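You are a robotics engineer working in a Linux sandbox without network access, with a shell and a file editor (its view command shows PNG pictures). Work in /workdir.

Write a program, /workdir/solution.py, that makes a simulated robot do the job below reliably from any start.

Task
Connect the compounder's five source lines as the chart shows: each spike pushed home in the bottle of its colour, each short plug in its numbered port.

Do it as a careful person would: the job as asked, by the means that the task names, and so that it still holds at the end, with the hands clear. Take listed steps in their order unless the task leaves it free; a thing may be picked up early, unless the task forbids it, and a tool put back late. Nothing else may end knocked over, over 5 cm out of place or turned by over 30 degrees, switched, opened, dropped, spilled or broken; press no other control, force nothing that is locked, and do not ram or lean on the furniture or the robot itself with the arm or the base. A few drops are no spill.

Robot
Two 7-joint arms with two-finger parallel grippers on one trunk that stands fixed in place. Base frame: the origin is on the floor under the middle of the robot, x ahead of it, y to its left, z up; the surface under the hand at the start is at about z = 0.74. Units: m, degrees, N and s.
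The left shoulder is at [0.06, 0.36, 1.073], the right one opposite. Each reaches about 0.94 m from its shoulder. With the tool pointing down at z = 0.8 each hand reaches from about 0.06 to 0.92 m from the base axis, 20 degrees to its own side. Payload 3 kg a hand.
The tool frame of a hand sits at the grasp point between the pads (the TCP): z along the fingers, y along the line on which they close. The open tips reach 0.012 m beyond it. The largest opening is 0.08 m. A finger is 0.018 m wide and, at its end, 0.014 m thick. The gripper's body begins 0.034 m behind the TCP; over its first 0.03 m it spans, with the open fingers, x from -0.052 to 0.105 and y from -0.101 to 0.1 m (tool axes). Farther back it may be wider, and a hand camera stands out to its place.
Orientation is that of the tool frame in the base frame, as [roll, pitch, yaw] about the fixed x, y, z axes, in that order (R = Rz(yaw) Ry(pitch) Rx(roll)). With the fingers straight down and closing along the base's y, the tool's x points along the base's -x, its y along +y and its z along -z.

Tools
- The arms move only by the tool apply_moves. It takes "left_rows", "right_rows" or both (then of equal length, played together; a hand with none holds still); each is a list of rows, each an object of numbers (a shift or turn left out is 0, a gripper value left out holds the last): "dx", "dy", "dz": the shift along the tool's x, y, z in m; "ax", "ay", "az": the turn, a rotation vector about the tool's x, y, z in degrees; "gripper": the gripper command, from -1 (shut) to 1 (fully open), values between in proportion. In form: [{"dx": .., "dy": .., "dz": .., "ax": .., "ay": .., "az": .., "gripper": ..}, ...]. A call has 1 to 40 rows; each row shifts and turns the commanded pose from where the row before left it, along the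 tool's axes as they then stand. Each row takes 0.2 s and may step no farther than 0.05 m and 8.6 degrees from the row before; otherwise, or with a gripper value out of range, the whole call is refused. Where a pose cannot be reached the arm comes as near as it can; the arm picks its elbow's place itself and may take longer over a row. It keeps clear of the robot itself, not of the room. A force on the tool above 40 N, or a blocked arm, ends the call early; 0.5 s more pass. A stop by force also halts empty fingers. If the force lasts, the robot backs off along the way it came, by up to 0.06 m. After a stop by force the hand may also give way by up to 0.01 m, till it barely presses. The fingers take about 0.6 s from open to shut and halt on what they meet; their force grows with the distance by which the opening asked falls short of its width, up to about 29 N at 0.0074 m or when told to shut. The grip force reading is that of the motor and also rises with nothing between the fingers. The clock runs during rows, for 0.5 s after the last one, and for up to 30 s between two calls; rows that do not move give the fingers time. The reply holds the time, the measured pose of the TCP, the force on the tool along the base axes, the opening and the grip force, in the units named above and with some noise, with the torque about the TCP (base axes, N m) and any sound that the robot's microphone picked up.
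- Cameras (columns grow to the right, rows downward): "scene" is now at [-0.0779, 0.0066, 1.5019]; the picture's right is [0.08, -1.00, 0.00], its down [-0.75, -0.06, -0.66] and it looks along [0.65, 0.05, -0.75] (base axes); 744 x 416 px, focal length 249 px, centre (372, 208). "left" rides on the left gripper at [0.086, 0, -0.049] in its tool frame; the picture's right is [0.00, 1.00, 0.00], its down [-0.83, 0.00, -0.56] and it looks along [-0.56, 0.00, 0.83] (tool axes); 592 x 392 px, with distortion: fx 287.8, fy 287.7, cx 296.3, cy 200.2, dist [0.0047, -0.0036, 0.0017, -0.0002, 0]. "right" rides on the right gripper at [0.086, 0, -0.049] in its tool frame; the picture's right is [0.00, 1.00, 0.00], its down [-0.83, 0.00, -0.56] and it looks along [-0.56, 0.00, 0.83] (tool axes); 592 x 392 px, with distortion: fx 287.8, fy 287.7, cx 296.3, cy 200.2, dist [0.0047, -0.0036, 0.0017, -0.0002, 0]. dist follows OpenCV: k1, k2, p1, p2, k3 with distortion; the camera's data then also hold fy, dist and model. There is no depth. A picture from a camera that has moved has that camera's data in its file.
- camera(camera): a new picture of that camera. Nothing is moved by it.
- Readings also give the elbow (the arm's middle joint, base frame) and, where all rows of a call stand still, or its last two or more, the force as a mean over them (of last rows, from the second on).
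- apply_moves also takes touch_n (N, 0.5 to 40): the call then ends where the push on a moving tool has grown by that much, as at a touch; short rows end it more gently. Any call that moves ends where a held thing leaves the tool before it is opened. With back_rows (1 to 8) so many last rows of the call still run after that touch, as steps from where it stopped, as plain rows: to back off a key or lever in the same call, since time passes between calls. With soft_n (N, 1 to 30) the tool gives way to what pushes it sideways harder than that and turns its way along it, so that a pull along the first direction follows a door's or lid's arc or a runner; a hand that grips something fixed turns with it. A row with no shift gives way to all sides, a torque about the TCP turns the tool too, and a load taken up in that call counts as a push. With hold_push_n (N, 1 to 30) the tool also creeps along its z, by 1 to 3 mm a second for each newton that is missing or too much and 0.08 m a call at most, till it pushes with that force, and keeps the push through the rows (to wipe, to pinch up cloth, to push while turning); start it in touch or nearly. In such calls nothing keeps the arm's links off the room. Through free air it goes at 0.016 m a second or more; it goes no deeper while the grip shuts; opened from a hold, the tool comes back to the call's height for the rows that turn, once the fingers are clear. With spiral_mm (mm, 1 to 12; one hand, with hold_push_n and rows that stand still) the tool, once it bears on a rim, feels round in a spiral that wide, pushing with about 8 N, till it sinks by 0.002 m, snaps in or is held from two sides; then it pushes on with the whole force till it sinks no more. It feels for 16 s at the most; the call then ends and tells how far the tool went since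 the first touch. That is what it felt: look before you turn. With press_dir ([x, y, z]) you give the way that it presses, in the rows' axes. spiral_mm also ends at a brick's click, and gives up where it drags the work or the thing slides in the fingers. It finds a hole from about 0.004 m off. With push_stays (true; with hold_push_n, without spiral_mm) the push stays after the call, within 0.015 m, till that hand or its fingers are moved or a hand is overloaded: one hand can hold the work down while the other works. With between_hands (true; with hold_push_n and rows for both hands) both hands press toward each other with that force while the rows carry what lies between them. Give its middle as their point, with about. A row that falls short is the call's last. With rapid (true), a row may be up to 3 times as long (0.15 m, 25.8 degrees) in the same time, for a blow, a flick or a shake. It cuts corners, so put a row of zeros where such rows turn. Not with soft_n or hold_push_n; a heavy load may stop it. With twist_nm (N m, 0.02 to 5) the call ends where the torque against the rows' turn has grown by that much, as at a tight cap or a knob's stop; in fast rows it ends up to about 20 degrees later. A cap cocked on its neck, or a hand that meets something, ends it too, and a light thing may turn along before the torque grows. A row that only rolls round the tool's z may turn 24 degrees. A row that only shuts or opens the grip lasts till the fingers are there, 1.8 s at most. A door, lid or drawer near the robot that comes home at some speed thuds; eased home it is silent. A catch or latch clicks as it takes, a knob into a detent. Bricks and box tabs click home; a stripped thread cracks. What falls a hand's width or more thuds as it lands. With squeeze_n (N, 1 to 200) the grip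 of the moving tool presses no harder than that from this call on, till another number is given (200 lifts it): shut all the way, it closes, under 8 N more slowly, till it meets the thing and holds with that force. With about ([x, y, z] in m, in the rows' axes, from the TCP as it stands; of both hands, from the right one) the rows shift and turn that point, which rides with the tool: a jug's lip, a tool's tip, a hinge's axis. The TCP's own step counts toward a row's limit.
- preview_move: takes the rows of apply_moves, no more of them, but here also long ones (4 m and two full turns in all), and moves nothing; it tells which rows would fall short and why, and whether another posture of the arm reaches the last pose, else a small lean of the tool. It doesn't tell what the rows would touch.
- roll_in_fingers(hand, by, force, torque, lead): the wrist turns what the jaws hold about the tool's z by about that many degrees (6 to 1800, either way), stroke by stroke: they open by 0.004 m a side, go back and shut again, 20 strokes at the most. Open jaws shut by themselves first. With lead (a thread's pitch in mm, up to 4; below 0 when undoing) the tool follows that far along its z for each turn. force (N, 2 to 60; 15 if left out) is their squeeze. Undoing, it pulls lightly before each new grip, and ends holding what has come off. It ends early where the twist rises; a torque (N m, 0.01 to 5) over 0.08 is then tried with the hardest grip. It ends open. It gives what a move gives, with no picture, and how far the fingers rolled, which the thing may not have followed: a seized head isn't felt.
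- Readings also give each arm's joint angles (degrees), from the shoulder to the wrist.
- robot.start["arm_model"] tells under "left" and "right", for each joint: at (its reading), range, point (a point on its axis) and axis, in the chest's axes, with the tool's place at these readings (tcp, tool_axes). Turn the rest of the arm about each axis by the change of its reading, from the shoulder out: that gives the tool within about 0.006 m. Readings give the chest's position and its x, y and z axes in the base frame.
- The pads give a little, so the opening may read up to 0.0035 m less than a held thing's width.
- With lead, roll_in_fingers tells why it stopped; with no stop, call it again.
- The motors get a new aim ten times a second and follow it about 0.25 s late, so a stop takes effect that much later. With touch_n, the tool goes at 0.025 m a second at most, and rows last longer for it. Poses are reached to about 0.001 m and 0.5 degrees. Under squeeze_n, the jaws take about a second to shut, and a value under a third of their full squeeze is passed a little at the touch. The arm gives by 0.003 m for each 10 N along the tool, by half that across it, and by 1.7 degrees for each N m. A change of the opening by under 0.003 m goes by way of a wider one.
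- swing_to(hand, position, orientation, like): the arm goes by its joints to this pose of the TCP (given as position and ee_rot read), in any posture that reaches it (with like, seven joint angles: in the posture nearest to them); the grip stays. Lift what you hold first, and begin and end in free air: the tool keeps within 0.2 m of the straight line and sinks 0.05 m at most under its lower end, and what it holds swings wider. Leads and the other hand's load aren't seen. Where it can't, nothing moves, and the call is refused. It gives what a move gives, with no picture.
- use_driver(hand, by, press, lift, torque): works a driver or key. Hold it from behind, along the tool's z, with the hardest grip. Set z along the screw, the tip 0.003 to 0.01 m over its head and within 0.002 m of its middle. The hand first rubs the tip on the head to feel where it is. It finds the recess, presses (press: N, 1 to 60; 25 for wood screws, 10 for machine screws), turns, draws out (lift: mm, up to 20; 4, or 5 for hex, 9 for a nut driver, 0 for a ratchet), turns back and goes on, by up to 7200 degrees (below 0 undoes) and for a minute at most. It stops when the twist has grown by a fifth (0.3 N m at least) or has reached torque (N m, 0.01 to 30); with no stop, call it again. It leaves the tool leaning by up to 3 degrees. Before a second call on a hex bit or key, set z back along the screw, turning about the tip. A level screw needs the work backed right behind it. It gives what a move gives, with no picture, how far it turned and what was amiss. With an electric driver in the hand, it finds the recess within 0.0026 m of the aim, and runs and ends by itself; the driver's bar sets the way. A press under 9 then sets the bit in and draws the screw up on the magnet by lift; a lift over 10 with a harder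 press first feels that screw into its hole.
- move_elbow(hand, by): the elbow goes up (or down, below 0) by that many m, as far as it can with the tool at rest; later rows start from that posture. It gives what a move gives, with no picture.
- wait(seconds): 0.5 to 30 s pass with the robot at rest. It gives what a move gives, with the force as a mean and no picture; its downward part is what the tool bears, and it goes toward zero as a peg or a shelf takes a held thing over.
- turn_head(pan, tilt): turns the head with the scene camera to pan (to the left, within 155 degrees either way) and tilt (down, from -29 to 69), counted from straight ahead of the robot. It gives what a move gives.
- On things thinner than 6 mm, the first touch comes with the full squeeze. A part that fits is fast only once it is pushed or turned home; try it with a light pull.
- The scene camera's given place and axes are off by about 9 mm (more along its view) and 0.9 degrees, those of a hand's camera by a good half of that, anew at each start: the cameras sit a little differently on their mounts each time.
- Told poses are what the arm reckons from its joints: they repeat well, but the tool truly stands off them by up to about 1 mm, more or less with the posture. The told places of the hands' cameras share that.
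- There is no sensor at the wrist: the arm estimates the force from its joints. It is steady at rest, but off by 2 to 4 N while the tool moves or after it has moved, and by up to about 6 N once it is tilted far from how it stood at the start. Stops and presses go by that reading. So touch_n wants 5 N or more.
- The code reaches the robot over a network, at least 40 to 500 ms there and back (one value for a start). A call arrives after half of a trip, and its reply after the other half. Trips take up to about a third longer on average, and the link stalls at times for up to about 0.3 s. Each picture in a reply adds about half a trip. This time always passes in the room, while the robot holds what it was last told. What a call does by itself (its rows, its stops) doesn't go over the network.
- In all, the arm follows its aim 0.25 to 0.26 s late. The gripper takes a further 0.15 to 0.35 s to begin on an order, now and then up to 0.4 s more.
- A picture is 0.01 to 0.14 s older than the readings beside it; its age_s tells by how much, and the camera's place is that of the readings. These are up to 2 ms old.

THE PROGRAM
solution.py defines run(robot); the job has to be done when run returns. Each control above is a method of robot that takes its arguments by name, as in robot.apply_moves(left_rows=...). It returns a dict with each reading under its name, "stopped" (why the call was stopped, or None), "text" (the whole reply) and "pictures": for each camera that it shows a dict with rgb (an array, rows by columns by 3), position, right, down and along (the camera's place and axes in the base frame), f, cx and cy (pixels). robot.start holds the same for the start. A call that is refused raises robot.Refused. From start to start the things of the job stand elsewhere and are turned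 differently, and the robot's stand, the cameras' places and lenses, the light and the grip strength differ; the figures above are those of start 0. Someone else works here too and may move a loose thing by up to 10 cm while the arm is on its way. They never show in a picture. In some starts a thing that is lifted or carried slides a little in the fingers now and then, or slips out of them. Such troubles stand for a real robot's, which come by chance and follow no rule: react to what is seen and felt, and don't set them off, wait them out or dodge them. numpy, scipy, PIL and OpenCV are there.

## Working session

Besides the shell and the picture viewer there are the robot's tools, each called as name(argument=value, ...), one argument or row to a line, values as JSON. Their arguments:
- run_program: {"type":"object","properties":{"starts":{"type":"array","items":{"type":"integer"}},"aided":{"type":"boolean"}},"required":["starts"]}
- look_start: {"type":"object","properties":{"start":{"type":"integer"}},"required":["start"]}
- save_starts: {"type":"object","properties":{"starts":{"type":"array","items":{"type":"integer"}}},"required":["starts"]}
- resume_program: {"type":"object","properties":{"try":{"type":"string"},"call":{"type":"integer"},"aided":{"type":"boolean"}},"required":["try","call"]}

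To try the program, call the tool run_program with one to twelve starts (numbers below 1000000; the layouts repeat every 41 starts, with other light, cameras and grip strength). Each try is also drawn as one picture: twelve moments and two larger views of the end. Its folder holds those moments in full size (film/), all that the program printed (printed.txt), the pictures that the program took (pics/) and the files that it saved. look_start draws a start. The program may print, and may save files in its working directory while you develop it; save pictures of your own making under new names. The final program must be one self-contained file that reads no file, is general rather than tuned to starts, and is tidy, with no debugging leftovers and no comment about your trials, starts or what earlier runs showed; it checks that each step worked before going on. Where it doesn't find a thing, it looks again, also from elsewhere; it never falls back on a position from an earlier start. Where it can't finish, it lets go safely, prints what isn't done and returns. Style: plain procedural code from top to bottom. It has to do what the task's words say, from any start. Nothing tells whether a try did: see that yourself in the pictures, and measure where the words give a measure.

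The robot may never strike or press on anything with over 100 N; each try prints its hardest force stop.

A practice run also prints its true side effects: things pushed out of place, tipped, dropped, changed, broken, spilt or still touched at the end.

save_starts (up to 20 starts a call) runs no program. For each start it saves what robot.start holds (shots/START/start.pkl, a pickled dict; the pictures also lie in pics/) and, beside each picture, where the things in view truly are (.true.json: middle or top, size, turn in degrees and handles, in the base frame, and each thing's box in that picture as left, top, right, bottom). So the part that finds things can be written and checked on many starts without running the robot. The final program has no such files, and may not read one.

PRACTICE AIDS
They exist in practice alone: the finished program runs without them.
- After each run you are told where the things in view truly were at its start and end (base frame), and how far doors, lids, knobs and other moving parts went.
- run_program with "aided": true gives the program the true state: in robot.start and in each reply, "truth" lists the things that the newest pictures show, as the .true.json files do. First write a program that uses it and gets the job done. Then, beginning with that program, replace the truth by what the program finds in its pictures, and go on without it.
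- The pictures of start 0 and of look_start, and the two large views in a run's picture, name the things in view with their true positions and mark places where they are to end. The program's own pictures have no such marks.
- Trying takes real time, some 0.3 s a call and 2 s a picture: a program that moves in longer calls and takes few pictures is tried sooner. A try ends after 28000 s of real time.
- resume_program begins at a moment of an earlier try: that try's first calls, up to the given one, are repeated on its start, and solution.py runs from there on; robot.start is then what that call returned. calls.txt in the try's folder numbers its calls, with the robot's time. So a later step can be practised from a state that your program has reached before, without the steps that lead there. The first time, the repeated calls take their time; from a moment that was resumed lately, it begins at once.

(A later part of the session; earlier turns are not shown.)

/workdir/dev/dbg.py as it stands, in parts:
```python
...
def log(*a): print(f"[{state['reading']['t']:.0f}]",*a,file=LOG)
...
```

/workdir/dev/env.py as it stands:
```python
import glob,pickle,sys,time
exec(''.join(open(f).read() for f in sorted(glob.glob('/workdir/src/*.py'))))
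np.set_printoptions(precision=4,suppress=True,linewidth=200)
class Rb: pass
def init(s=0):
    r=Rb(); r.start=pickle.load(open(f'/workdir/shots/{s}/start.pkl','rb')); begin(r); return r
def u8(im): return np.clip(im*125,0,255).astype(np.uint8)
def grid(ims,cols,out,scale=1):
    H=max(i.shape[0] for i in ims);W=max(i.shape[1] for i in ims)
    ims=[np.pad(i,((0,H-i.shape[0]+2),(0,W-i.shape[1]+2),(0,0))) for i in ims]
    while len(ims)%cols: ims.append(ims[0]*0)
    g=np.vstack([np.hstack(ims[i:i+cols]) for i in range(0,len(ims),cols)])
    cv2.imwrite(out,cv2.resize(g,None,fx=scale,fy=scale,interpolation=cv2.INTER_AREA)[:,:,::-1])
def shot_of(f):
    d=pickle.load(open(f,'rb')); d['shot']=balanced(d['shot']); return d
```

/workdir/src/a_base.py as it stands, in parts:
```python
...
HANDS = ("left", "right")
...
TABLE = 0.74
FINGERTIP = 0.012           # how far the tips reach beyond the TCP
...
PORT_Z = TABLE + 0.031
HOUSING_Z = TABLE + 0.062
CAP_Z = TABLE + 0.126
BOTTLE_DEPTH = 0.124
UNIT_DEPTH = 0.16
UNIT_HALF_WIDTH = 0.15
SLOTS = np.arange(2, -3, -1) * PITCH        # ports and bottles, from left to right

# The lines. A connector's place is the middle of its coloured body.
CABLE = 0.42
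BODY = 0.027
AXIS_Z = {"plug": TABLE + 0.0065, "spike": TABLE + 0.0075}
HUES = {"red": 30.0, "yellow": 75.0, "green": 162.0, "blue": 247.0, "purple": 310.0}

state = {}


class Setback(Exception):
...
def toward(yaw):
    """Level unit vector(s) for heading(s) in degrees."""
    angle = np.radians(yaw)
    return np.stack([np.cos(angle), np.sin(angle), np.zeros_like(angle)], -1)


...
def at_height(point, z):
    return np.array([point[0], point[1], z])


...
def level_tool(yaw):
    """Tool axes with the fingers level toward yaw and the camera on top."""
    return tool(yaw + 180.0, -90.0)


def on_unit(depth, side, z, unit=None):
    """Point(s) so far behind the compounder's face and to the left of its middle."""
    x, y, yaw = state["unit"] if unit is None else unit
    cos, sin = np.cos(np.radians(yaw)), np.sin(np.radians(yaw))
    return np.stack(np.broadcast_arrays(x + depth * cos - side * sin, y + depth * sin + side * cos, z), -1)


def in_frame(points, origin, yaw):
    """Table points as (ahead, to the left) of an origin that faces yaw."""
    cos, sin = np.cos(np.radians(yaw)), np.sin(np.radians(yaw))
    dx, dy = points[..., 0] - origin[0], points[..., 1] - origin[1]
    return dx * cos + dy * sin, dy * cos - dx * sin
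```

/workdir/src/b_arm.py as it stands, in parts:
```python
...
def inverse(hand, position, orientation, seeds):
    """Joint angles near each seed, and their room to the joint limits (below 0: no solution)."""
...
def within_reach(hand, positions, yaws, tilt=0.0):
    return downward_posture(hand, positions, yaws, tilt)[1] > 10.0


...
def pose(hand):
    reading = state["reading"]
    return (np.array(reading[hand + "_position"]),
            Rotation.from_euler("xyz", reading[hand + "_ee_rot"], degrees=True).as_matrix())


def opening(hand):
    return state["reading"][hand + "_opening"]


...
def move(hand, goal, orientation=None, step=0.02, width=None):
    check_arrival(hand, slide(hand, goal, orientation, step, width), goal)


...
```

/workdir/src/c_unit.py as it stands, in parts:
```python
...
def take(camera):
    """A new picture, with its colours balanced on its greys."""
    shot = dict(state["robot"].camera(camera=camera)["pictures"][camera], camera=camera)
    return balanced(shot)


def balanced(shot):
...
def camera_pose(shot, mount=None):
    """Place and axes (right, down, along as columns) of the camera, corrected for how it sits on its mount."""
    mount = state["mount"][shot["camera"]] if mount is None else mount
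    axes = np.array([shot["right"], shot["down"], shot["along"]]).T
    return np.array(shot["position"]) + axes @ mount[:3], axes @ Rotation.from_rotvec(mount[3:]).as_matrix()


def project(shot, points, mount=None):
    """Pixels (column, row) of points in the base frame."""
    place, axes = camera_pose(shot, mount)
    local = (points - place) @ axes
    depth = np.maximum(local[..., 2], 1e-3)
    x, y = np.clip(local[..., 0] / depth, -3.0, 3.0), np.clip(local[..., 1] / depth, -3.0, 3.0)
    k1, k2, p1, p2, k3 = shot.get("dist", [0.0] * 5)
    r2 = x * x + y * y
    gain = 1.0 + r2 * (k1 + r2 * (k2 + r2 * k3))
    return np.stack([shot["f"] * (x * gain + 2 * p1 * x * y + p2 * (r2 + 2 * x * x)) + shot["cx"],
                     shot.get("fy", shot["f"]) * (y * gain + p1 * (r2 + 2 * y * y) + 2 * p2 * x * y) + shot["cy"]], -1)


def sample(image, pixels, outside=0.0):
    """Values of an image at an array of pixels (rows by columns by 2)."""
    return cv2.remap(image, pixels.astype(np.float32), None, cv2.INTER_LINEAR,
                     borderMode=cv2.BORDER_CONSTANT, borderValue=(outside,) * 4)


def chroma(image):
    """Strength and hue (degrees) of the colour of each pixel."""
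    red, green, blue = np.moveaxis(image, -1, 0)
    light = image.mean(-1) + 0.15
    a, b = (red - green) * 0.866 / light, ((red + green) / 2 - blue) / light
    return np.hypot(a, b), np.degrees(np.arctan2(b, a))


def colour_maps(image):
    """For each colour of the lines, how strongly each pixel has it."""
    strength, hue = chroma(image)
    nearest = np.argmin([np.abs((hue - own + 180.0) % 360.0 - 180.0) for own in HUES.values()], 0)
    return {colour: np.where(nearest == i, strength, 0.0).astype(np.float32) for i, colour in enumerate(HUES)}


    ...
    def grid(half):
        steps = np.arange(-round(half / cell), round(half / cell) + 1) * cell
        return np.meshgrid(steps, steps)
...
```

View /workdir/v/a.png

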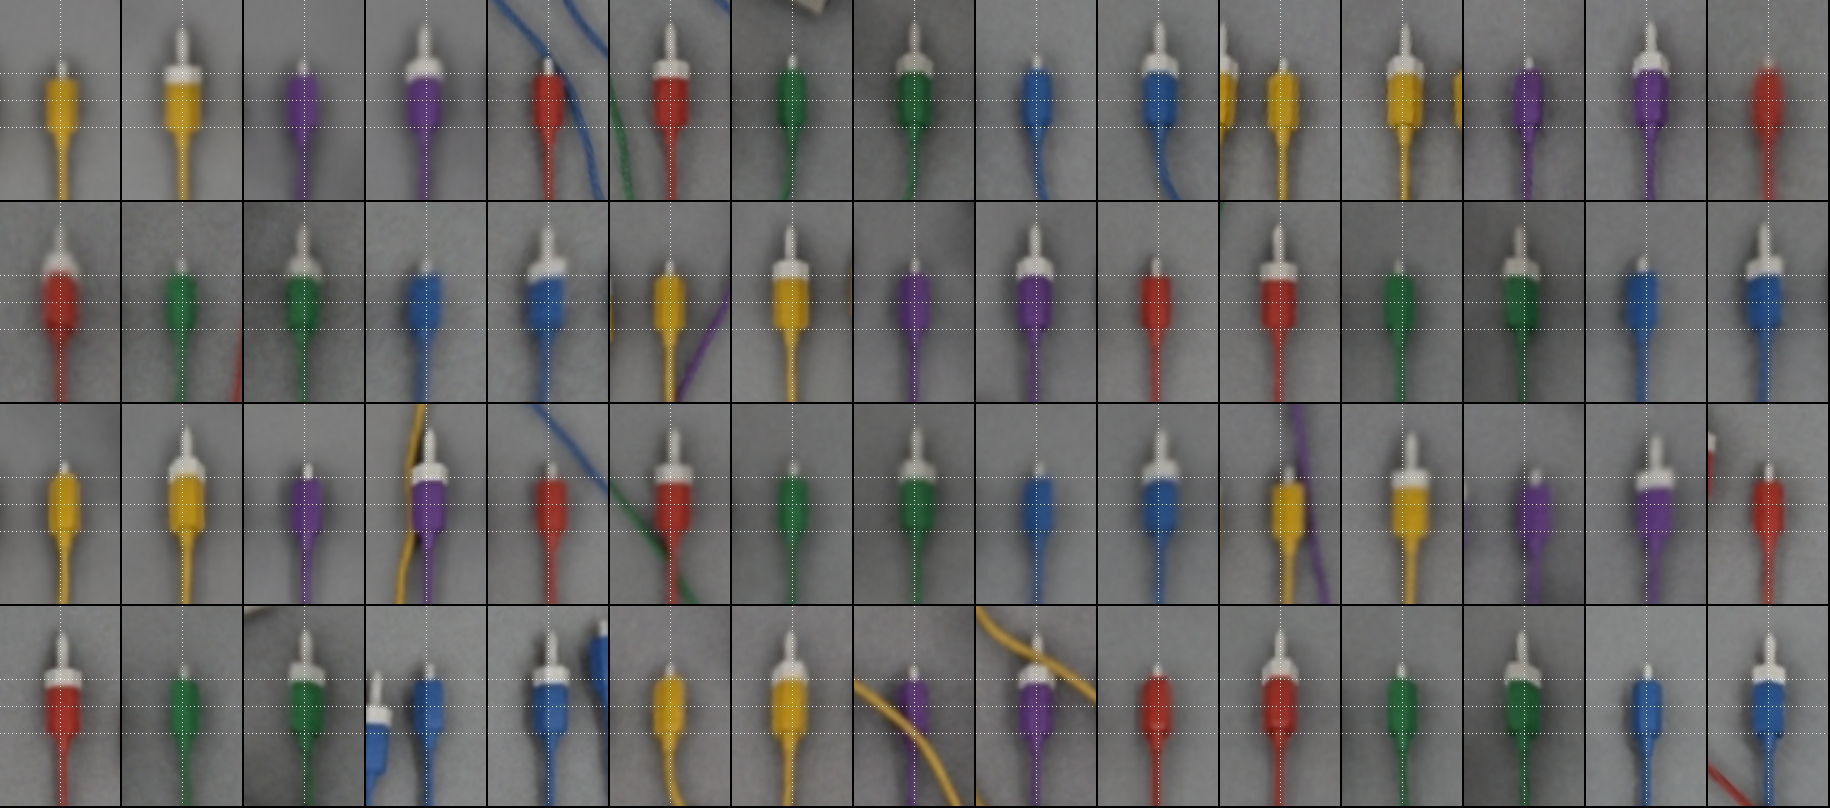

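```bash
cd /workdir && python - <<'E'
import re
a=open('src/a_base.py').read()
a=a.replace('''
state = {}
''','''
# The map of the table: rows run along x, columns along y.
CELL = 0.002
MAP_ORIGIN = np.array([0.1, -0.9])
MAP_SHAPE = (500, 900)

state = {}
''')
open('src/a_base.py','w').write(a)
c=open('src/c_unit.py').read()
c=c.replace("r2 = x * x + y * y\n","r2 = np.minimum(x * x + y * y, 2.0)\n")
c=c.replace('''    shot = dict(state["robot"].camera(camera=camera)["pictures"][camera], camera=camera)
    return balanced(shot)
''','''    shot = dict(state["robot"].camera(camera=camera)["pictures"][camera], camera=camera)
    return balanced(shot)
''')
c=c.replace('''def colour_maps(image):
    """For each colour of the lines, how strongly each pixel has it."""
    strength, hue = chroma(image)
    nearest = np.argmin([np.abs((hue - own + 180.0) % 360.0 - 180.0) for own in HUES.values()], 0)
    return {colour: np.where(nearest == i, strength, 0.0).astype(np.float32) for i, colour in enumerate(HUES)}
''','''def colour_maps(image, narrower_than=None):
    """For each colour of the lines, how strongly each pixel has it; on request only in narrow things."""
    strength, hue = chroma(image)
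    if narrower_than:
        strength = cv2.morphologyEx(strength, cv2.MORPH_TOPHAT, np.ones((narrower_than,) * 2, np.uint8))
    nearest = np.argmin([np.abs((hue - own + 180.0) % 360.0 - 180.0) for own in HUES.values()], 0)
    return {colour: np.where(nearest == i, strength, 0.0).astype(np.float32) for i, colour in enumerate(HUES)}
''')
open('src/c_unit.py','w').write(c)
E
cat > src/d_map.py <<'E'


# ---------------------------------------------------------------- map of the table

def new_map():
    x, y = np.meshgrid(np.arange(MAP_SHAPE[0]), np.arange(MAP_SHAPE[1]), indexing="ij")
    state.update(
        cells=np.stack([MAP_ORIGIN[0] + x * CELL, MAP_ORIGIN[1] + y * CELL, np.full(MAP_SHAPE, TABLE + 0.003)], -1),
        coloured={colour: np.zeros(MAP_SHAPE, bool) for colour in HUES},
        marked=np.ones(MAP_SHAPE, bool),        # anything but bare table, and all that has not been seen
        on_table=np.ones(MAP_SHAPE, bool), shots=[], lines={})


def on_map(layer, points):
    """Values of a map layer at points; the map's border stands for all beyond it."""
    cells = np.clip(np.rint((points[..., :2] - MAP_ORIGIN) / CELL).astype(int), 0, np.subtract(MAP_SHAPE, 1))
    return layer[cells[..., 0], cells[..., 1]]


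def distance_to(mask):
    return cv2.distanceTransform((~mask).astype(np.uint8), cv2.DIST_L2, cv2.DIST_MASK_5) * CELL


def table_in_view(hand, shot):
    """1 for the pixels that may show the table, 0 for the fingers, the compounder and the chart."""
    free = np.zeros(shot["image"].shape[:2], np.float32)
    free[3:-3, 3:-3] = 1.0
    position, orientation = pose(hand)
    gap = opening(hand) / 2 - 0.004
    tips = np.array([[0.011, side, FINGERTIP + 0.002] for side in (-gap, gap)])
    (first, row), (last, _) = project(shot, position + tips @ orientation.T).astype(int)
    free[row:, :first] = free[row:, last:] = 0.0
    behind = (*on_unit(0.22, 0.0, 0.0)[:2], 0.0)
    for depths, half_width, top, frame in (((-0.002, 0.09), UNIT_HALF_WIDTH + 0.002, HOUSING_Z + 0.002, None),
                                           ((0.09, UNIT_DEPTH), UNIT_HALF_WIDTH - 0.01, CAP_Z + 0.003, None),
                                           ((-0.01, 0.06), UNIT_HALF_WIDTH, TABLE + 0.28, behind)):
        corners = on_unit(*np.meshgrid(depths, [-half_width, half_width], [TABLE, top]), frame).reshape(-1, 3)
        cv2.fillConvexPoly(free, cv2.convexHull(np.rint(project(shot, corners)).astype(np.int32)), 0.0)
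    return free


def absorb(hand, shot):
    """Enter what the picture that a hand has just taken shows of the table into the map."""
    pixels = project(shot, state["cells"])
    offsets = state["cells"] - camera_pose(shot)[0]
    seen = ((sample(table_in_view(hand, shot), pixels) > 0.99)
            & (np.hypot(offsets[..., 0], offsets[..., 1]) < -1.4 * offsets[..., 2]))
    smooth = cv2.GaussianBlur(shot["image"], (0, 0), 0.7)
    for colour, strength in colour_maps(sample(smooth, pixels), narrower_than=15).items():
        coloured = strength > np.maximum(0.12, 0.45 * cv2.dilate(strength, np.ones((5, 5), np.uint8)))
        state["coloured"][colour][seen] = coloured[seen]
    light = np.log(cv2.GaussianBlur(shot["image"].mean(2), (0, 0), 1.4) + 0.05)
    marked = (np.hypot(*np.gradient(light)) > 0.04) | (chroma(cv2.blur(smooth, (3, 3)))[0] > 0.09)
    state["marked"][seen] = (sample(marked.astype(np.float32), pixels) > 0.5)[seen]
    state["shots"] = [dict(shot, margin=distance_to(~seen))] + state["shots"][:11]


def find_table_edge():
    """Fit the table's near edge to the first marks on the way from the free table to the robot."""
    x, y = state["cells"][..., 0], state["cells"][..., 1]
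    columns = np.abs(y[0]) < 0.4
    edge = np.where(state["marked"] & (x < 0.36), x, 0.0).max(0)[columns]
    fit = least_squares(lambda line: line[0] + line[1] * y[0, columns] - edge, [np.median(edge), 0.0],
                        loss="cauchy", f_scale=0.004)
    state["on_table"] = x > fit.x[0] + fit.x[1] * y + 0.012


def follow_cable(points):
    """Distance along a cable for each of its points, and the middles of the gaps in it."""
    distances = cdist(points, points)
    links = minimum_spanning_tree(distances).toarray()
    graph = np.where(distances < 0.0065, distances, links)
    end = dijkstra(graph, directed=False, indices=0).argmax()
    first, second = np.nonzero(links > 0.003)
    return dijkstra(graph, directed=False, indices=end), (points[first] + points[second]) / 2


def fit_connector(shot, colour, near):
    """Kind, place and heading of a connector that lies near a point of a picture, or None."""
    cell, half = 0.0005, 0.05
    steps = np.arange(-half, half, cell)
    dx, dy = np.meshgrid(steps, steps)
    origin = at_height(near, AXIS_Z["spike"])
    patch = sample(shot["image"], project(shot, origin + np.stack([dx, dy, 0.0 * dx], -1)))
    strength = cv2.GaussianBlur(colour_maps(patch)[colour], (0, 0), 1.2)
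    strength = np.minimum(strength, 0.8 * np.percentile(strength[80:120, 80:120], 75))

    def values(image, poses, ahead, left):
        x, y, yaw = poses.T[..., None]
        points = on_unit(ahead.ravel(), left.ravel(), 0.0, (x, y, yaw))
        return sample(image, (points[..., :2] + half) / cell)
    ahead, left = np.meshgrid(np.arange(-0.028, 0.021, 0.001), np.arange(-0.012, 0.0121, 0.001))
    half_width = np.select([ahead > BODY / 2, ahead > -BODY / 2, ahead > -BODY / 2 - 0.008], [-1.0, 0.008, 0.0035], 0.002)
    template = cv2.GaussianBlur(np.clip((half_width - np.abs(left)) / 0.001 + 0.5, 0.0, 1.0), (0, 0), 0.8).ravel()
    template = (template - template.mean()) / np.linalg.norm(template - template.mean())
    best = np.zeros(3)
    for shift, turn, turns in ((0.005, 172.5, 24), (0.002, 9.0, 7), (0.0007, 3.0, 7)):
        shifts = np.linspace(-shift, shift, 5)
        poses = best + np.stack(np.meshgrid(shifts, shifts, np.linspace(-turn, turn, turns)), -1).reshape(-1, 3)
        found = values(strength, poses, ahead, left)
        found -= found.mean(1, keepdims=True)
        scores = found @ template / (np.linalg.norm(found, axis=1) + 1e-6)
        best = poses[scores.argmax()]
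    if scores.max() < 0.85:
        return None

    def brightness(ahead, left):
        return np.median(values(patch.min(2), best[None], *np.meshgrid(ahead, left)))
    flange = brightness([0.0165, 0.018, 0.0195], [-0.005, -0.004, 0.004, 0.005])
    pin = brightness([0.026, 0.029, 0.032, 0.035], [0.0])
    white = (flange + pin) / 2 / brightness([0.02, 0.025, 0.03, 0.035], [-0.013, 0.013])
    DEBUG.append((scores.max(), white))
    return "spike" if white > 1.1 else "plug", origin + [best[0], best[1], 0.0], best[2]


def trace(colour):
    """The longest thin thing of a colour on the map, with the connectors that can be made out; or None."""
    mask = state["coloured"][colour] & state["on_table"]
    groups = cv2.connectedComponents((distance_to(mask) < 0.011).astype(np.uint8))[1]
    line = None
    for group, size in enumerate(np.bincount(groups[mask])):
        if 120 < size < 2200:
            cells = mask & (groups == group)
            along, gaps = follow_cable(state["cells"][cells])
            if along.max() > max(0.16, size * CELL ** 2 / 0.012, line["along"].max() if line else 0.0):
                line = dict(mask=cells, points=state["cells"][cells], along=along, gaps=gaps, thick=[], ends={})
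    if line is None:
        return None
    bulk = cv2.GaussianBlur(line["mask"].astype(np.float32), (0, 0), 2.7)[line["mask"]]
    while bulk.max() > 0.62 and len(line["thick"]) < 4:
        near = line["points"][bulk.argmax()]
        bulk[np.linalg.norm(line["points"] - near, axis=1) < 0.019] = 0.0
        line["thick"].append(near)
        shot = next((shot for shot in state["shots"] if on_map(shot["margin"], near) > 0.03), None)
        connector = shot and fit_connector(shot, colour, near)
        if connector:
            line["ends"].setdefault(connector[0], connector[1:])
    return line


def reach_of(line):
    """The cells in which a line, its shadow or the white part of its spike may leave marks."""
    cells = distance_to(line["mask"]) < 0.015
    for near in line["thick"]:
        cells |= np.linalg.norm(state["cells"] - near, axis=-1) < 0.05
    return cells


def read_map():
    """Trace the lines on the map; all other marks are obstacles."""
    state["lines"] = {colour: line for colour in HUES if (line := trace(colour))}
    obstacles = state["marked"] & state["on_table"]
    for line in state["lines"].values():
        obstacles &= ~reach_of(line)
    obstacles = cv2.morphologyEx(obstacles.astype(np.uint8), cv2.MORPH_OPEN, np.ones((2, 2), np.uint8)) > 0
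    ahead, left = in_frame(state["cells"], state["unit"], state["unit"][2])
    obstacles |= (ahead > 0.0) & (ahead < UNIT_DEPTH) & (np.abs(left) < UNIT_HALF_WIDTH)
    state["room"] = distance_to(obstacles)
    state["edge_room"] = distance_to(~state["on_table"])


def forget(colour):
    """Take a line off the map, as it is about to move."""
    line = state["lines"].pop(colour, None)
    if line:
        state["marked"] &= ~reach_of(line)
        state["coloured"][colour] &= ~reach_of(line)
E
cat >> dev/env.py <<'E'
DEBUG=[]
def load(f):
    d=shot_of(f); state.update(unit=d['unit'],mount=d['mount'],reading=d['reading']); return d
COL=dict(red=(255,0,0),yellow=(255,220,0),green=(0,200,0),blue=(40,90,255),purple=(200,0,255))
def mapview():
    im=np.full(MAP_SHAPE+(3,),150,np.uint8); im[state['marked']]=120; im[state['room']==0]=40; im[~state['on_table']]=(110,80,60)
    for c in HUES: im[state['coloured'][c]]=np.array(COL[c])//2
    px=lambda p:(int(round((p[1]-MAP_ORIGIN[1])/CELL)),int(round((p[0]-MAP_ORIGIN[0])/CELL)))
    for c,l in state['lines'].items():
        im[l['mask']]=COL[c]
    for c,l in state['lines'].items():
        for k,(p,h) in l['ends'].items(): cv2.line(im,px(p),px(p+0.04*toward(h)),(255,255,255) if k=='spike' else (0,0,0),2)
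    return im
def survey_offline(s):
    fs=sorted(glob.glob(f'/workdir/runs/017_start{s}/s*.pkl')); new_map(); T={}
    for i in (7,6,14,13):
        d=load(fs[i]); absorb(d['shot']['camera'],d['shot']); T.update({t['name']:t for t in d['truth']})
    find_table_edge(); read_map(); return T
LAY=(0,1,2,4,5,6,9,10,16,17,18,19)
E
cat > dev/t2.py <<'E'
exec(open('dev/env.py').read())
init(0); ims=[]
for s in LAY:
    t0=time.time(); DEBUG.clear(); T=survey_offline(s); out=[]
    for c in HUES:
        l=state['lines'].get(c)
        if not l: out.append(c+' MISSING'); continue
        o=f"{c[0]} L{l['along'].max():.2f} n{len(l['points'])} g{len(l['gaps'])}"
        for k in ('plug','spike'):
            t=T.get(f'{c} line {k}')
            if k in l['ends'] and t:
                p,h=l['ends'][k]; ht=(t['yaw']+180)%180-90; e=p-(np.array(t['centre'])-toward(ht)*(0.004 if k=='plug' else 0.013))
                o+=f" {k[0]}({e@toward(ht)*1e3:.0f},{e@toward(ht+90)*1e3:.0f},{h-ht:.0f})"
            else: o+=f' {k[0]}--'
        out.append(o)
    D=np.array(DEBUG)
    print(s,f'{time.time()-t0:.1f}s',' | '.join(out)); print('    score',D[:,0].min().round(2),'white',np.sort(D[:,1]).round(2))
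    ims.append(mapview()[::-1,::-1])
grid(ims,3,'v/a.png',0.72)
E
python dev/t2.py
```

```text
0 1.1s r L0.47 n754 g0 p(-1,0,0) s(-2,-0,-0) | y L0.47 n879 g0 p(-3,-1,0) s(-5,-0,0) | g L0.47 n744 g0 p(0,0,0) s(-1,-0,-0) | b L0.47 n759 g2 p(0,-1,-0) s(-1,-1,-0) | p L0.48 n789 g0 p(-3,1,0) s(-3,1,0)
    score 0.95 white [0.79 0.86 0.92 0.92 0.92 1.45 1.46 1.47 1.5  1.53]
1 0.9s r L0.47 n751 g0 p(-2,1,0) s(-3,1,-0) | y L0.48 n947 g0 p(-1,2,0) s(-2,2,0) | g L0.29 n445 g0 p(-2,1,-0) s-- | b L0.48 n791 g2 p(-2,-0,-0) s(-3,1,0) | p L0.47 n809 g0 p-- s(-4,2,2)
    score 0.95 white [0.88 0.91 0.91 0.92 1.43 1.46 1.47 1.5 ]
2 1.1s r L0.48 n930 g0 p(-2,0,0) s(-1,-0,-0) | y L0.48 n870 g1 p(-2,-1,0) s(-1,-1,0) | g L0.47 n766 g0 p(-1,0,-0) s(-2,0,-2) | b L0.47 n900 g0 p(-2,2,-2) s(-2,1,-0) | p L0.48 n760 g1 p(-1,-2,-0) s(-0,-2,-0)
    score 0.93 white [0.89 0.9  0.93 0.95 0.95 1.28 1.37 1.41 1.46 1.48]
4 1.1s r L0.47 n782 g0 p(-2,-1,-0) s(-2,-1,0) | y L0.47 n867 g0 p(0,0,-0) s(-0,0,-0) | g L0.47 n732 g0 p(-3,1,2) s(-2,0,-0) | b L0.47 n750 g2 p(-3,0,-0) s(-3,-1,-0) | p L0.47 n768 g0 p(-0,1,0) s(-2,1,-0)
    score 0.95 white [0.62 0.87 0.9  0.93 0.97 1.4  1.42 1.5  1.56 1.57]
5 1.1s r L0.47 n736 g0 p(-3,-1,-0) s(-3,-1,-0) | y L0.47 n855 g0 p(-4,0,2) s(-5,-1,0) | g L0.47 n724 g0 p(-2,-3,-0) s(-2,-4,-2) | b L0.47 n768 g0 p(-3,-1,0) s(-4,-2,-0) | p L0.47 n787 g0 p(-3,0,0) s(-4,-0,0)
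    score 0.96 white [0.85 0.85 0.86 0.91 0.93 1.47 1.48 1.49 1.54 1.58]
6 1.0s r L0.47 n751 g0 p(-0,1,0) s(-2,1,-0) | y L0.47 n881 g0 p(-1,0,0) s(-1,1,0) | g L0.47 n757 g0 p(-1,1,0) s(-1,1,0) | b L0.47 n821 g0 p(0,3,0) s(-1,2,2) | p L0.48 n728 g2 p(-1,0,-0) s(-1,1,-0)
    score 0.96 white [0.86 0.87 0.89 0.92 0.94 1.38 1.43 1.49 1.52 1.61]
9 1.1s r L0.48 n852 g0 p(0,-0,0) s(1,-1,-0) | y L0.49 n956 g1 p(-0,-3,-0) s(0,-4,-0) | g L0.47 n735 g0 p(-1,1,-0) s(-1,0,-2) | b L0.47 n834 g0 p(-1,1,0) s(-2,1,0) | p L0.48 n809 g0 p(-0,-3,0) s(-0,-3,0)
    score 0.93 white [0.9  0.9  0.92 0.93 0.94 1.43 1.48 1.49 1.68 1.7 ]
10 1.1s r L0.47 n806 g0 p(-2,-2,-0) s(-3,-1,-0) | y L0.48 n881 g0 p(-1,-2,-0) s(-1,-2,-0) | g L0.47 n705 g2 p(-1,-0,-0) s(-2,-2,-0) | b L0.47 n838 g0 p(-2,-0,0) s(-2,-1,0) | p L0.47 n764 g0 p(-2,-1,0) s(-2,-2,-2)
    score 0.94 white [0.88 0.88 0.9  0.92 0.93 1.43 1.45 1.48 1.48 1.68]
16 1.1s r L0.48 n868 g0 p(-2,-1,-0) s(-1,-2,-0) | y L0.48 n857 g0 p(-3,-1,0) s(-4,-2,0) | g L0.47 n733 g4 p(-1,-3,0) s(-2,-2,2) | b L0.47 n816 g0 p(-2,-1,-0) s(-2,-1,-0) | p L0.47 n770 g0 p-- s(-4,-2,0)
    score 0.94 white [0.86 0.9  0.95 0.96 1.38 1.45 1.45 1.47 1.53]
17 1.0s r L0.47 n756 g1 p(-2,0,0) s(-3,-1,0) | y L0.47 n917 g0 p(-4,-3,0) s(-5,-4,0) | g L0.47 n766 g0 p(-2,-2,0) s(-2,-2,-0) | b L0.47 n741 g1 p(-1,-0,0) s(-3,-1,-0) | p L0.32 n518 g1 p-- s(-6,-4,0)
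    score 0.95 white [0.8  0.88 0.89 0.9  1.45 1.48 1.51 1.52 1.61]
18 1.1s r L0.46 n644 g5 p(0,-1,0) s-- | y L0.47 n890 g0 p(-0,2,0) s(-1,1,-0) | g L0.47 n695 g1 p(-0,-0,0) s(0,0,-0) | b L0.48 n748 g0 p(-0,0,-0) s(-0,0,-0) | p L0.47 n806 g0 p(1,3,0) s(-0,2,0)
    score 0.96 white [0.8  0.88 0.92 0.93 0.95 1.44 1.46 1.46 1.59]
19 1.0s r L0.48 n753 g1 p(-1,1,-0) s(-0,0,-0) | y L0.48 n955 g0 p(-1,1,-0) s(-2,1,-0) | g L0.48 n739 g0 p(-1,-0,-0) s(-2,0,-0) | b L0.29 n731 g1 p(-1,-0,-2) s(-1,0,0) | p L0.48 n703 g3 p-- s(-3,0,0)
    score 0.95 white [0.91 0.92 0.93 0.94 1.4  1.41 1.45 1.48 1.58]
```

View /workdir/v/a.png

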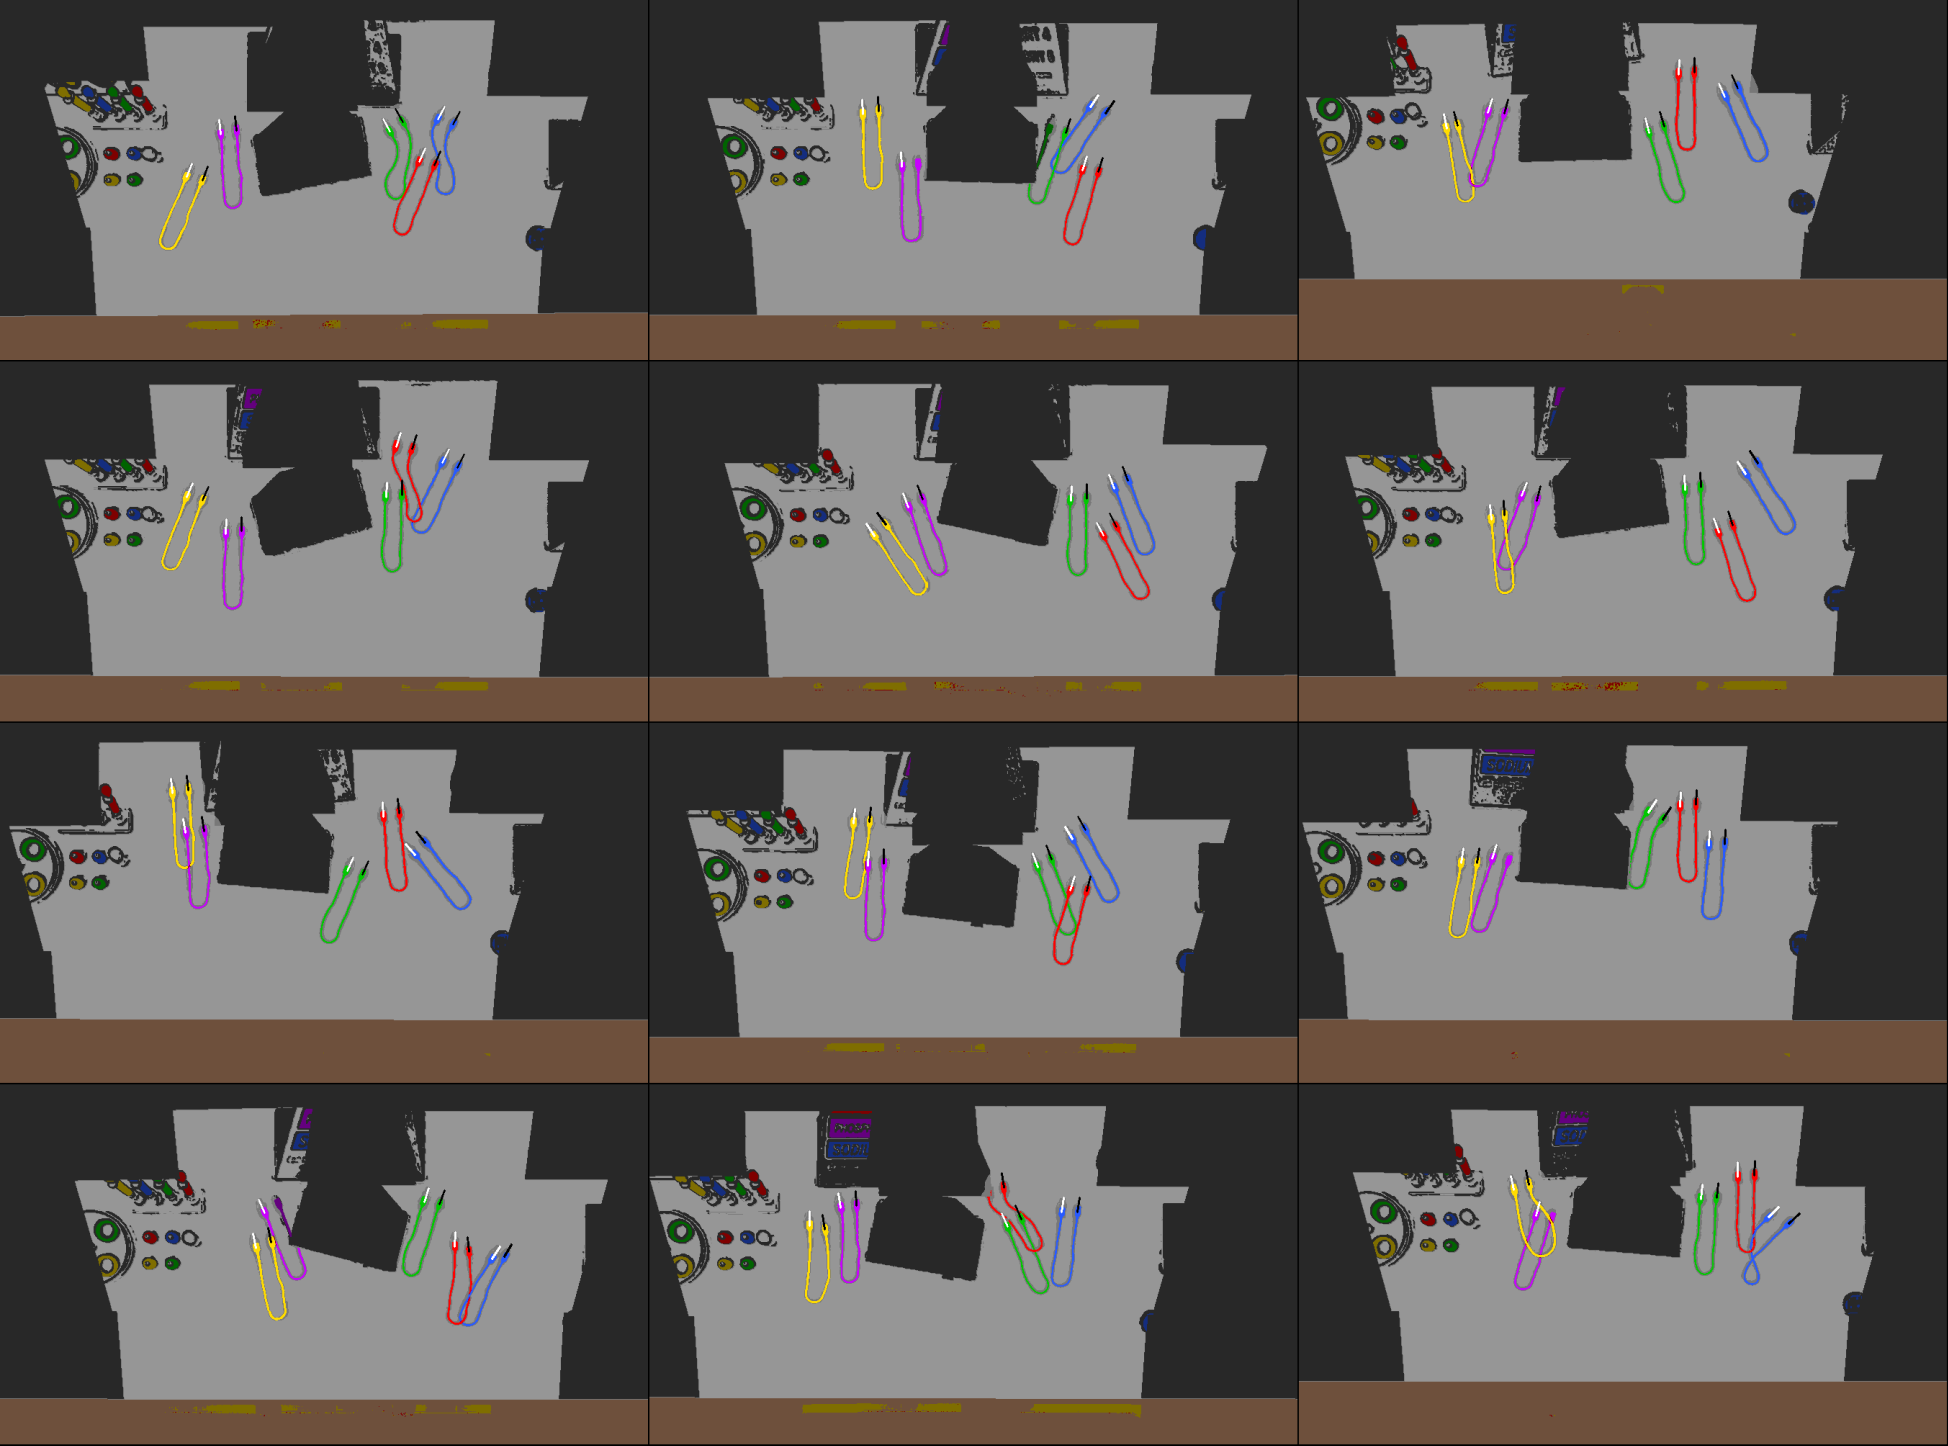

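```bash
cd /workdir && python - <<'E'
import re
d=open('src/d_map.py').read()
old=d[d.index('    behind = (*on_unit'):d.index('    return free\n')]
d=d.replace(old,'''    for depths, half_width, top in (((-0.001, 0.09), UNIT_HALF_WIDTH, HOUSING_Z),
                                    ((0.09, UNIT_DEPTH - 0.01), UNIT_HALF_WIDTH - 0.01, CAP_Z + 0.003)):
        corners = on_unit(*np.meshgrid(depths, [-half_width, half_width], [TABLE, top])).reshape(-1, 3)
        cv2.fillConvexPoly(free, cv2.convexHull(np.rint(project(shot, corners)).astype(np.int32)), 0.0)
''').replace("0 for the fingers, the compounder and the chart.","0 for those of the fingers and the compounder.")
d=d.replace('''    groups = cv2.connectedComponents((distance_to(mask) < 0.011).astype(np.uint8))[1]
''','''    bridged = distance_to(mask) < np.where(state["marked"], 0.022, 0.008)
    groups = cv2.connectedComponents(bridged.astype(np.uint8))[1]
''')
open('src/d_map.py','w').write(d)
E
python dev/t2.py | grep -v score | sed 's/ [ps]([-0-9,]*)//g'
cat > dev/t3.py <<'E'
exec(open('dev/env.py').read())
init(0)
CT=pickle.load(open('dev/ctruth.pkl','rb')); print(list(CT.items())[:2])
E
python dev/t3.py
```

```text
0 1.1s r L0.47 n754 g0 | y L0.47 n879 g0 | g L0.47 n744 g0 | b L0.47 n759 g2 | p L0.48 n789 g0
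1 1.0s r L0.47 n751 g0 | y L0.48 n947 g0 | g L0.42 n701 g1 | b L0.48 n791 g2 | p L0.47 n809 g0 p--
2 1.0s r L0.48 n930 g0 | y L0.48 n870 g1 | g L0.47 n766 g0 | b L0.47 n900 g0 | p L0.48 n760 g1
4 1.1s r L0.47 n782 g0 | y L0.47 n867 g0 | g L0.47 n732 g0 | b L0.47 n750 g2 | p L0.47 n768 g0
5 1.0s r L0.47 n736 g0 | y L0.47 n855 g0 | g L0.47 n724 g0 | b L0.47 n768 g0 | p L0.47 n787 g0
6 1.0s r L0.47 n751 g0 | y L0.47 n881 g0 | g L0.47 n757 g0 | b L0.47 n821 g0 | p L0.48 n728 g2
9 1.1s r L0.48 n852 g0 | y L0.49 n956 g1 | g L0.47 n735 g0 | b L0.47 n834 g0 | p L0.48 n809 g0
10 1.0s r L0.47 n806 g0 | y L0.48 n881 g0 | g L0.47 n705 g2 | b L0.47 n838 g0 | p L0.47 n764 g0
16 1.1s r L0.48 n868 g0 | y L0.48 n857 g0 | g L0.47 n785 g0 | b L0.47 n816 g0 | p L0.47 n770 g0
17 1.1s r L0.47 n756 g1 | y L0.47 n917 g0 | g L0.47 n766 g0 | b L0.47 n741 g1 | p L0.43 n791 g2
18 1.1s r L0.48 n753 g4 s-- | y L0.47 n890 g0 | g L0.47 n695 g1 | b L0.48 n748 g0 | p L0.47 n806 g0
19 1.1s r L0.48 n753 g1 | y L0.48 n955 g0 | g L0.48 n739 g0 | b L0.29 n731 g1 | p L0.48 n703 g3 p--
[(0, (0.665, 0.032, 10.0)), (1, (0.675, -0.024, -2.0))]
```

```bash
cd /workdir && cat > dev/t3.py <<'E'
exec(open('dev/env.py').read())
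CT=pickle.load(open('dev/ctruth.pkl','rb'))
LEVEL=np.array([60,60,-40,95,-125,43,0.]); rng=np.random.default_rng(0)
for s in range(20):
    init(s); x,y,yaw=CT[s]; state['unit']=np.array([x-0.08*np.cos(np.radians(yaw)),y-0.08*np.sin(np.radians(yaw)),yaw])
    o=f'{s:2d} {state["unit"].round(2)} '
    for hand in HANDS:
        o+=' | '
        for side in SLOTS:
            turns=np.repeat([-12,-6,0,6,12],24); yaws=yaw+turns
            p=on_unit(BOTTLE_DEPTH,side,CAP_Z+0.03)-0.0062*toward(yaws)
            q,m=inverse(hand,p,level_tool(yaws),LEVEL+rng.normal(0,20,(len(turns),7)))
            q,m=inverse(hand,p,level_tool(yaws),q)
            sc=np.where(m>0,np.minimum(m,20)-0.03*np.abs(q-LEVEL).max(1)-0.3*np.abs(turns),-99); i=sc.argmax()
            o+=f'{m[i]:3.0f}({turns[i]:3d}) ' if m[i]>0 else '  -      '
        o+=''.join('P' if r else '-' for r in within_reach(hand,on_unit(-0.015,SLOTS,PORT_Z+0.007),np.full(5,yaw)))
    print(o)
E
python dev/t3.py
```

```text
 0 [ 0.59  0.02 10.  ]  |  41(  0)  46(  0)  49(  0)  45(  0)  38(  0) PPPPP |  40(  0)  34(  0)  28(  0)  23(  0)  20(  0) PPPPP
 1 [ 0.6  -0.02 -2.  ]  |  27(  0)  32(  0)  39(  0)  40(  0)  34(  0) PPPPP |  38(  0)  43(  0)  40(  0)  34(  0)  29(  0) PPPPP
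 2 [0.66 0.13 2.  ]  |  22(  6)  20(  0)  28(  0)  34(  0)  37(  0) PPPPP |   -       26(  0)  31(  0)  35(  0)  39(  0) -PPPP
 3 [ 0.63 -0.01 -4.  ]  |  22(  0)  30(  0)  36(  0)  37(  0)  31(  0) PPPPP |  33(  0)  37(  0)  42(  0)  36(  0)  32(  0) PPPPP
 4 [ 0.6   0.01 16.  ]  |  44(  0)  49(  0)  47(  0)  42(  0)  36(  0) PPPPP |  32(  0)  26(  0)  21(  0)  24( -6)  20( -6) PPPPP
 5 [  0.62  -0.05 -13.  ]  |  19(  0)  24(  0)  29(  0)  33(  0)  38(  0) PPPPP |  37(  0)  42(  0)  46(  0)  44(  0)  39(  0) PPPPP
 6 [0.63 0.02 8.  ]  |  37(  0)  41(  0)  42(  0)  37(  0)  35(  0) PPPPP |  36(  0)  38(  0)  31(  0)  26(  0)  22(  0) PPPPP
 7 [ 0.6   0.02 -2.  ]  |  22(  0)  29(  0)  34(  0)  42(  0)  37(  0) PPPPP |  34(  0)  38(  0)  45(  0)  38(  0)  32(  0) PPPPP
 8 [0.57 0.11 1.  ]  |  27(  6)  24(  0)  30(  0)  34(  0)  40(  0) PPPPP |  28(  0)  34(  0)  38(  0)  46(  0)  37(  0) PPPPP
 9 [ 0.64  0.14 -5.  ]  |  21( 12)  20(  6)  26(  6)  24(  0)  30(  0) PPPPP |   -       22(  0)  29(  0)  35(  0)  39(  0) -PPPP
10 [ 0.55  0.04 -6.  ]  |  20(  0)  23(  0)  28(  0)  33(  0)  40(  0) PPPPP |  37(  0)  43(  0)  48(  0)  47(  0)  42(  0) PPPPP
11 [ 0.65 -0.02  4.  ]  |  34(  0)  42(  0)  36(  0)  33(  0)  27(  0) PPPPP |  36(  0)  39(  0)  32(  0)  26(  0)  20(  0) PPPPP
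12 [0.6  0.09 1.  ]  |  20(  0)  25(  0)  31(  0)  36(  0)  44(  0) PPPPP |  26(  0)  32(  0)  36(  0)  43(  0)  35(  0) PPPPP
13 [0.59 0.04 2.  ]  |  27(  0)  32(  0)  38(  0)  45(  0)  40(  0) PPPPP |  35(  0)  38(  0)  41(  0)  34(  0)  29(  0) PPPPP
14 [ 0.62 -0.06  2.  ]  |  35(  0)  42(  0)  38(  0)  34(  0)  28(  0) PPPPP |  40(  0)  36(  0)  30(  0)  24(  0)  20(  0) PPPPP
15 [0.57 0.04 0.  ]  |  24(  0)  30(  0)  36(  0)  40(  0)  45(  0) PPPPP |  37(  0)  40(  0)  45(  0)  38(  0)  34(  0) PPPPP
16 [ 0.65  0.14 -4.  ]  |  22( 12)  21(  6)  20(  0)  25(  0)  31(  0) PPPPP |   -       22(  0)  27(  0)  34(  0)  37(  0) --PPP
17 [  0.62  -0.05 -14.  ]  |  25(  6)  22(  0)  28(  0)  31(  0)  38(  0) PPPPP |  37(  0)  43(  0)  46(  0)  44(  0)  38(  0) PPPPP
18 [  0.58   0.14 -10.  ]  |  19( 12)  24( 12)  21(  6)  21(  0)  23(  0) PPPPP |  21(  6)  31(  0)  37(  0)  43(  0)  48(  0) -PPPP
19 [ 0.63 -0.01 -5.  ]  |  21(  0)  28(  0)  33(  0)  38(  0)  34(  0) PPPPP |  31(  0)  36(  0)  40(  0)  40(  0)  33(  0) PPPPP
```

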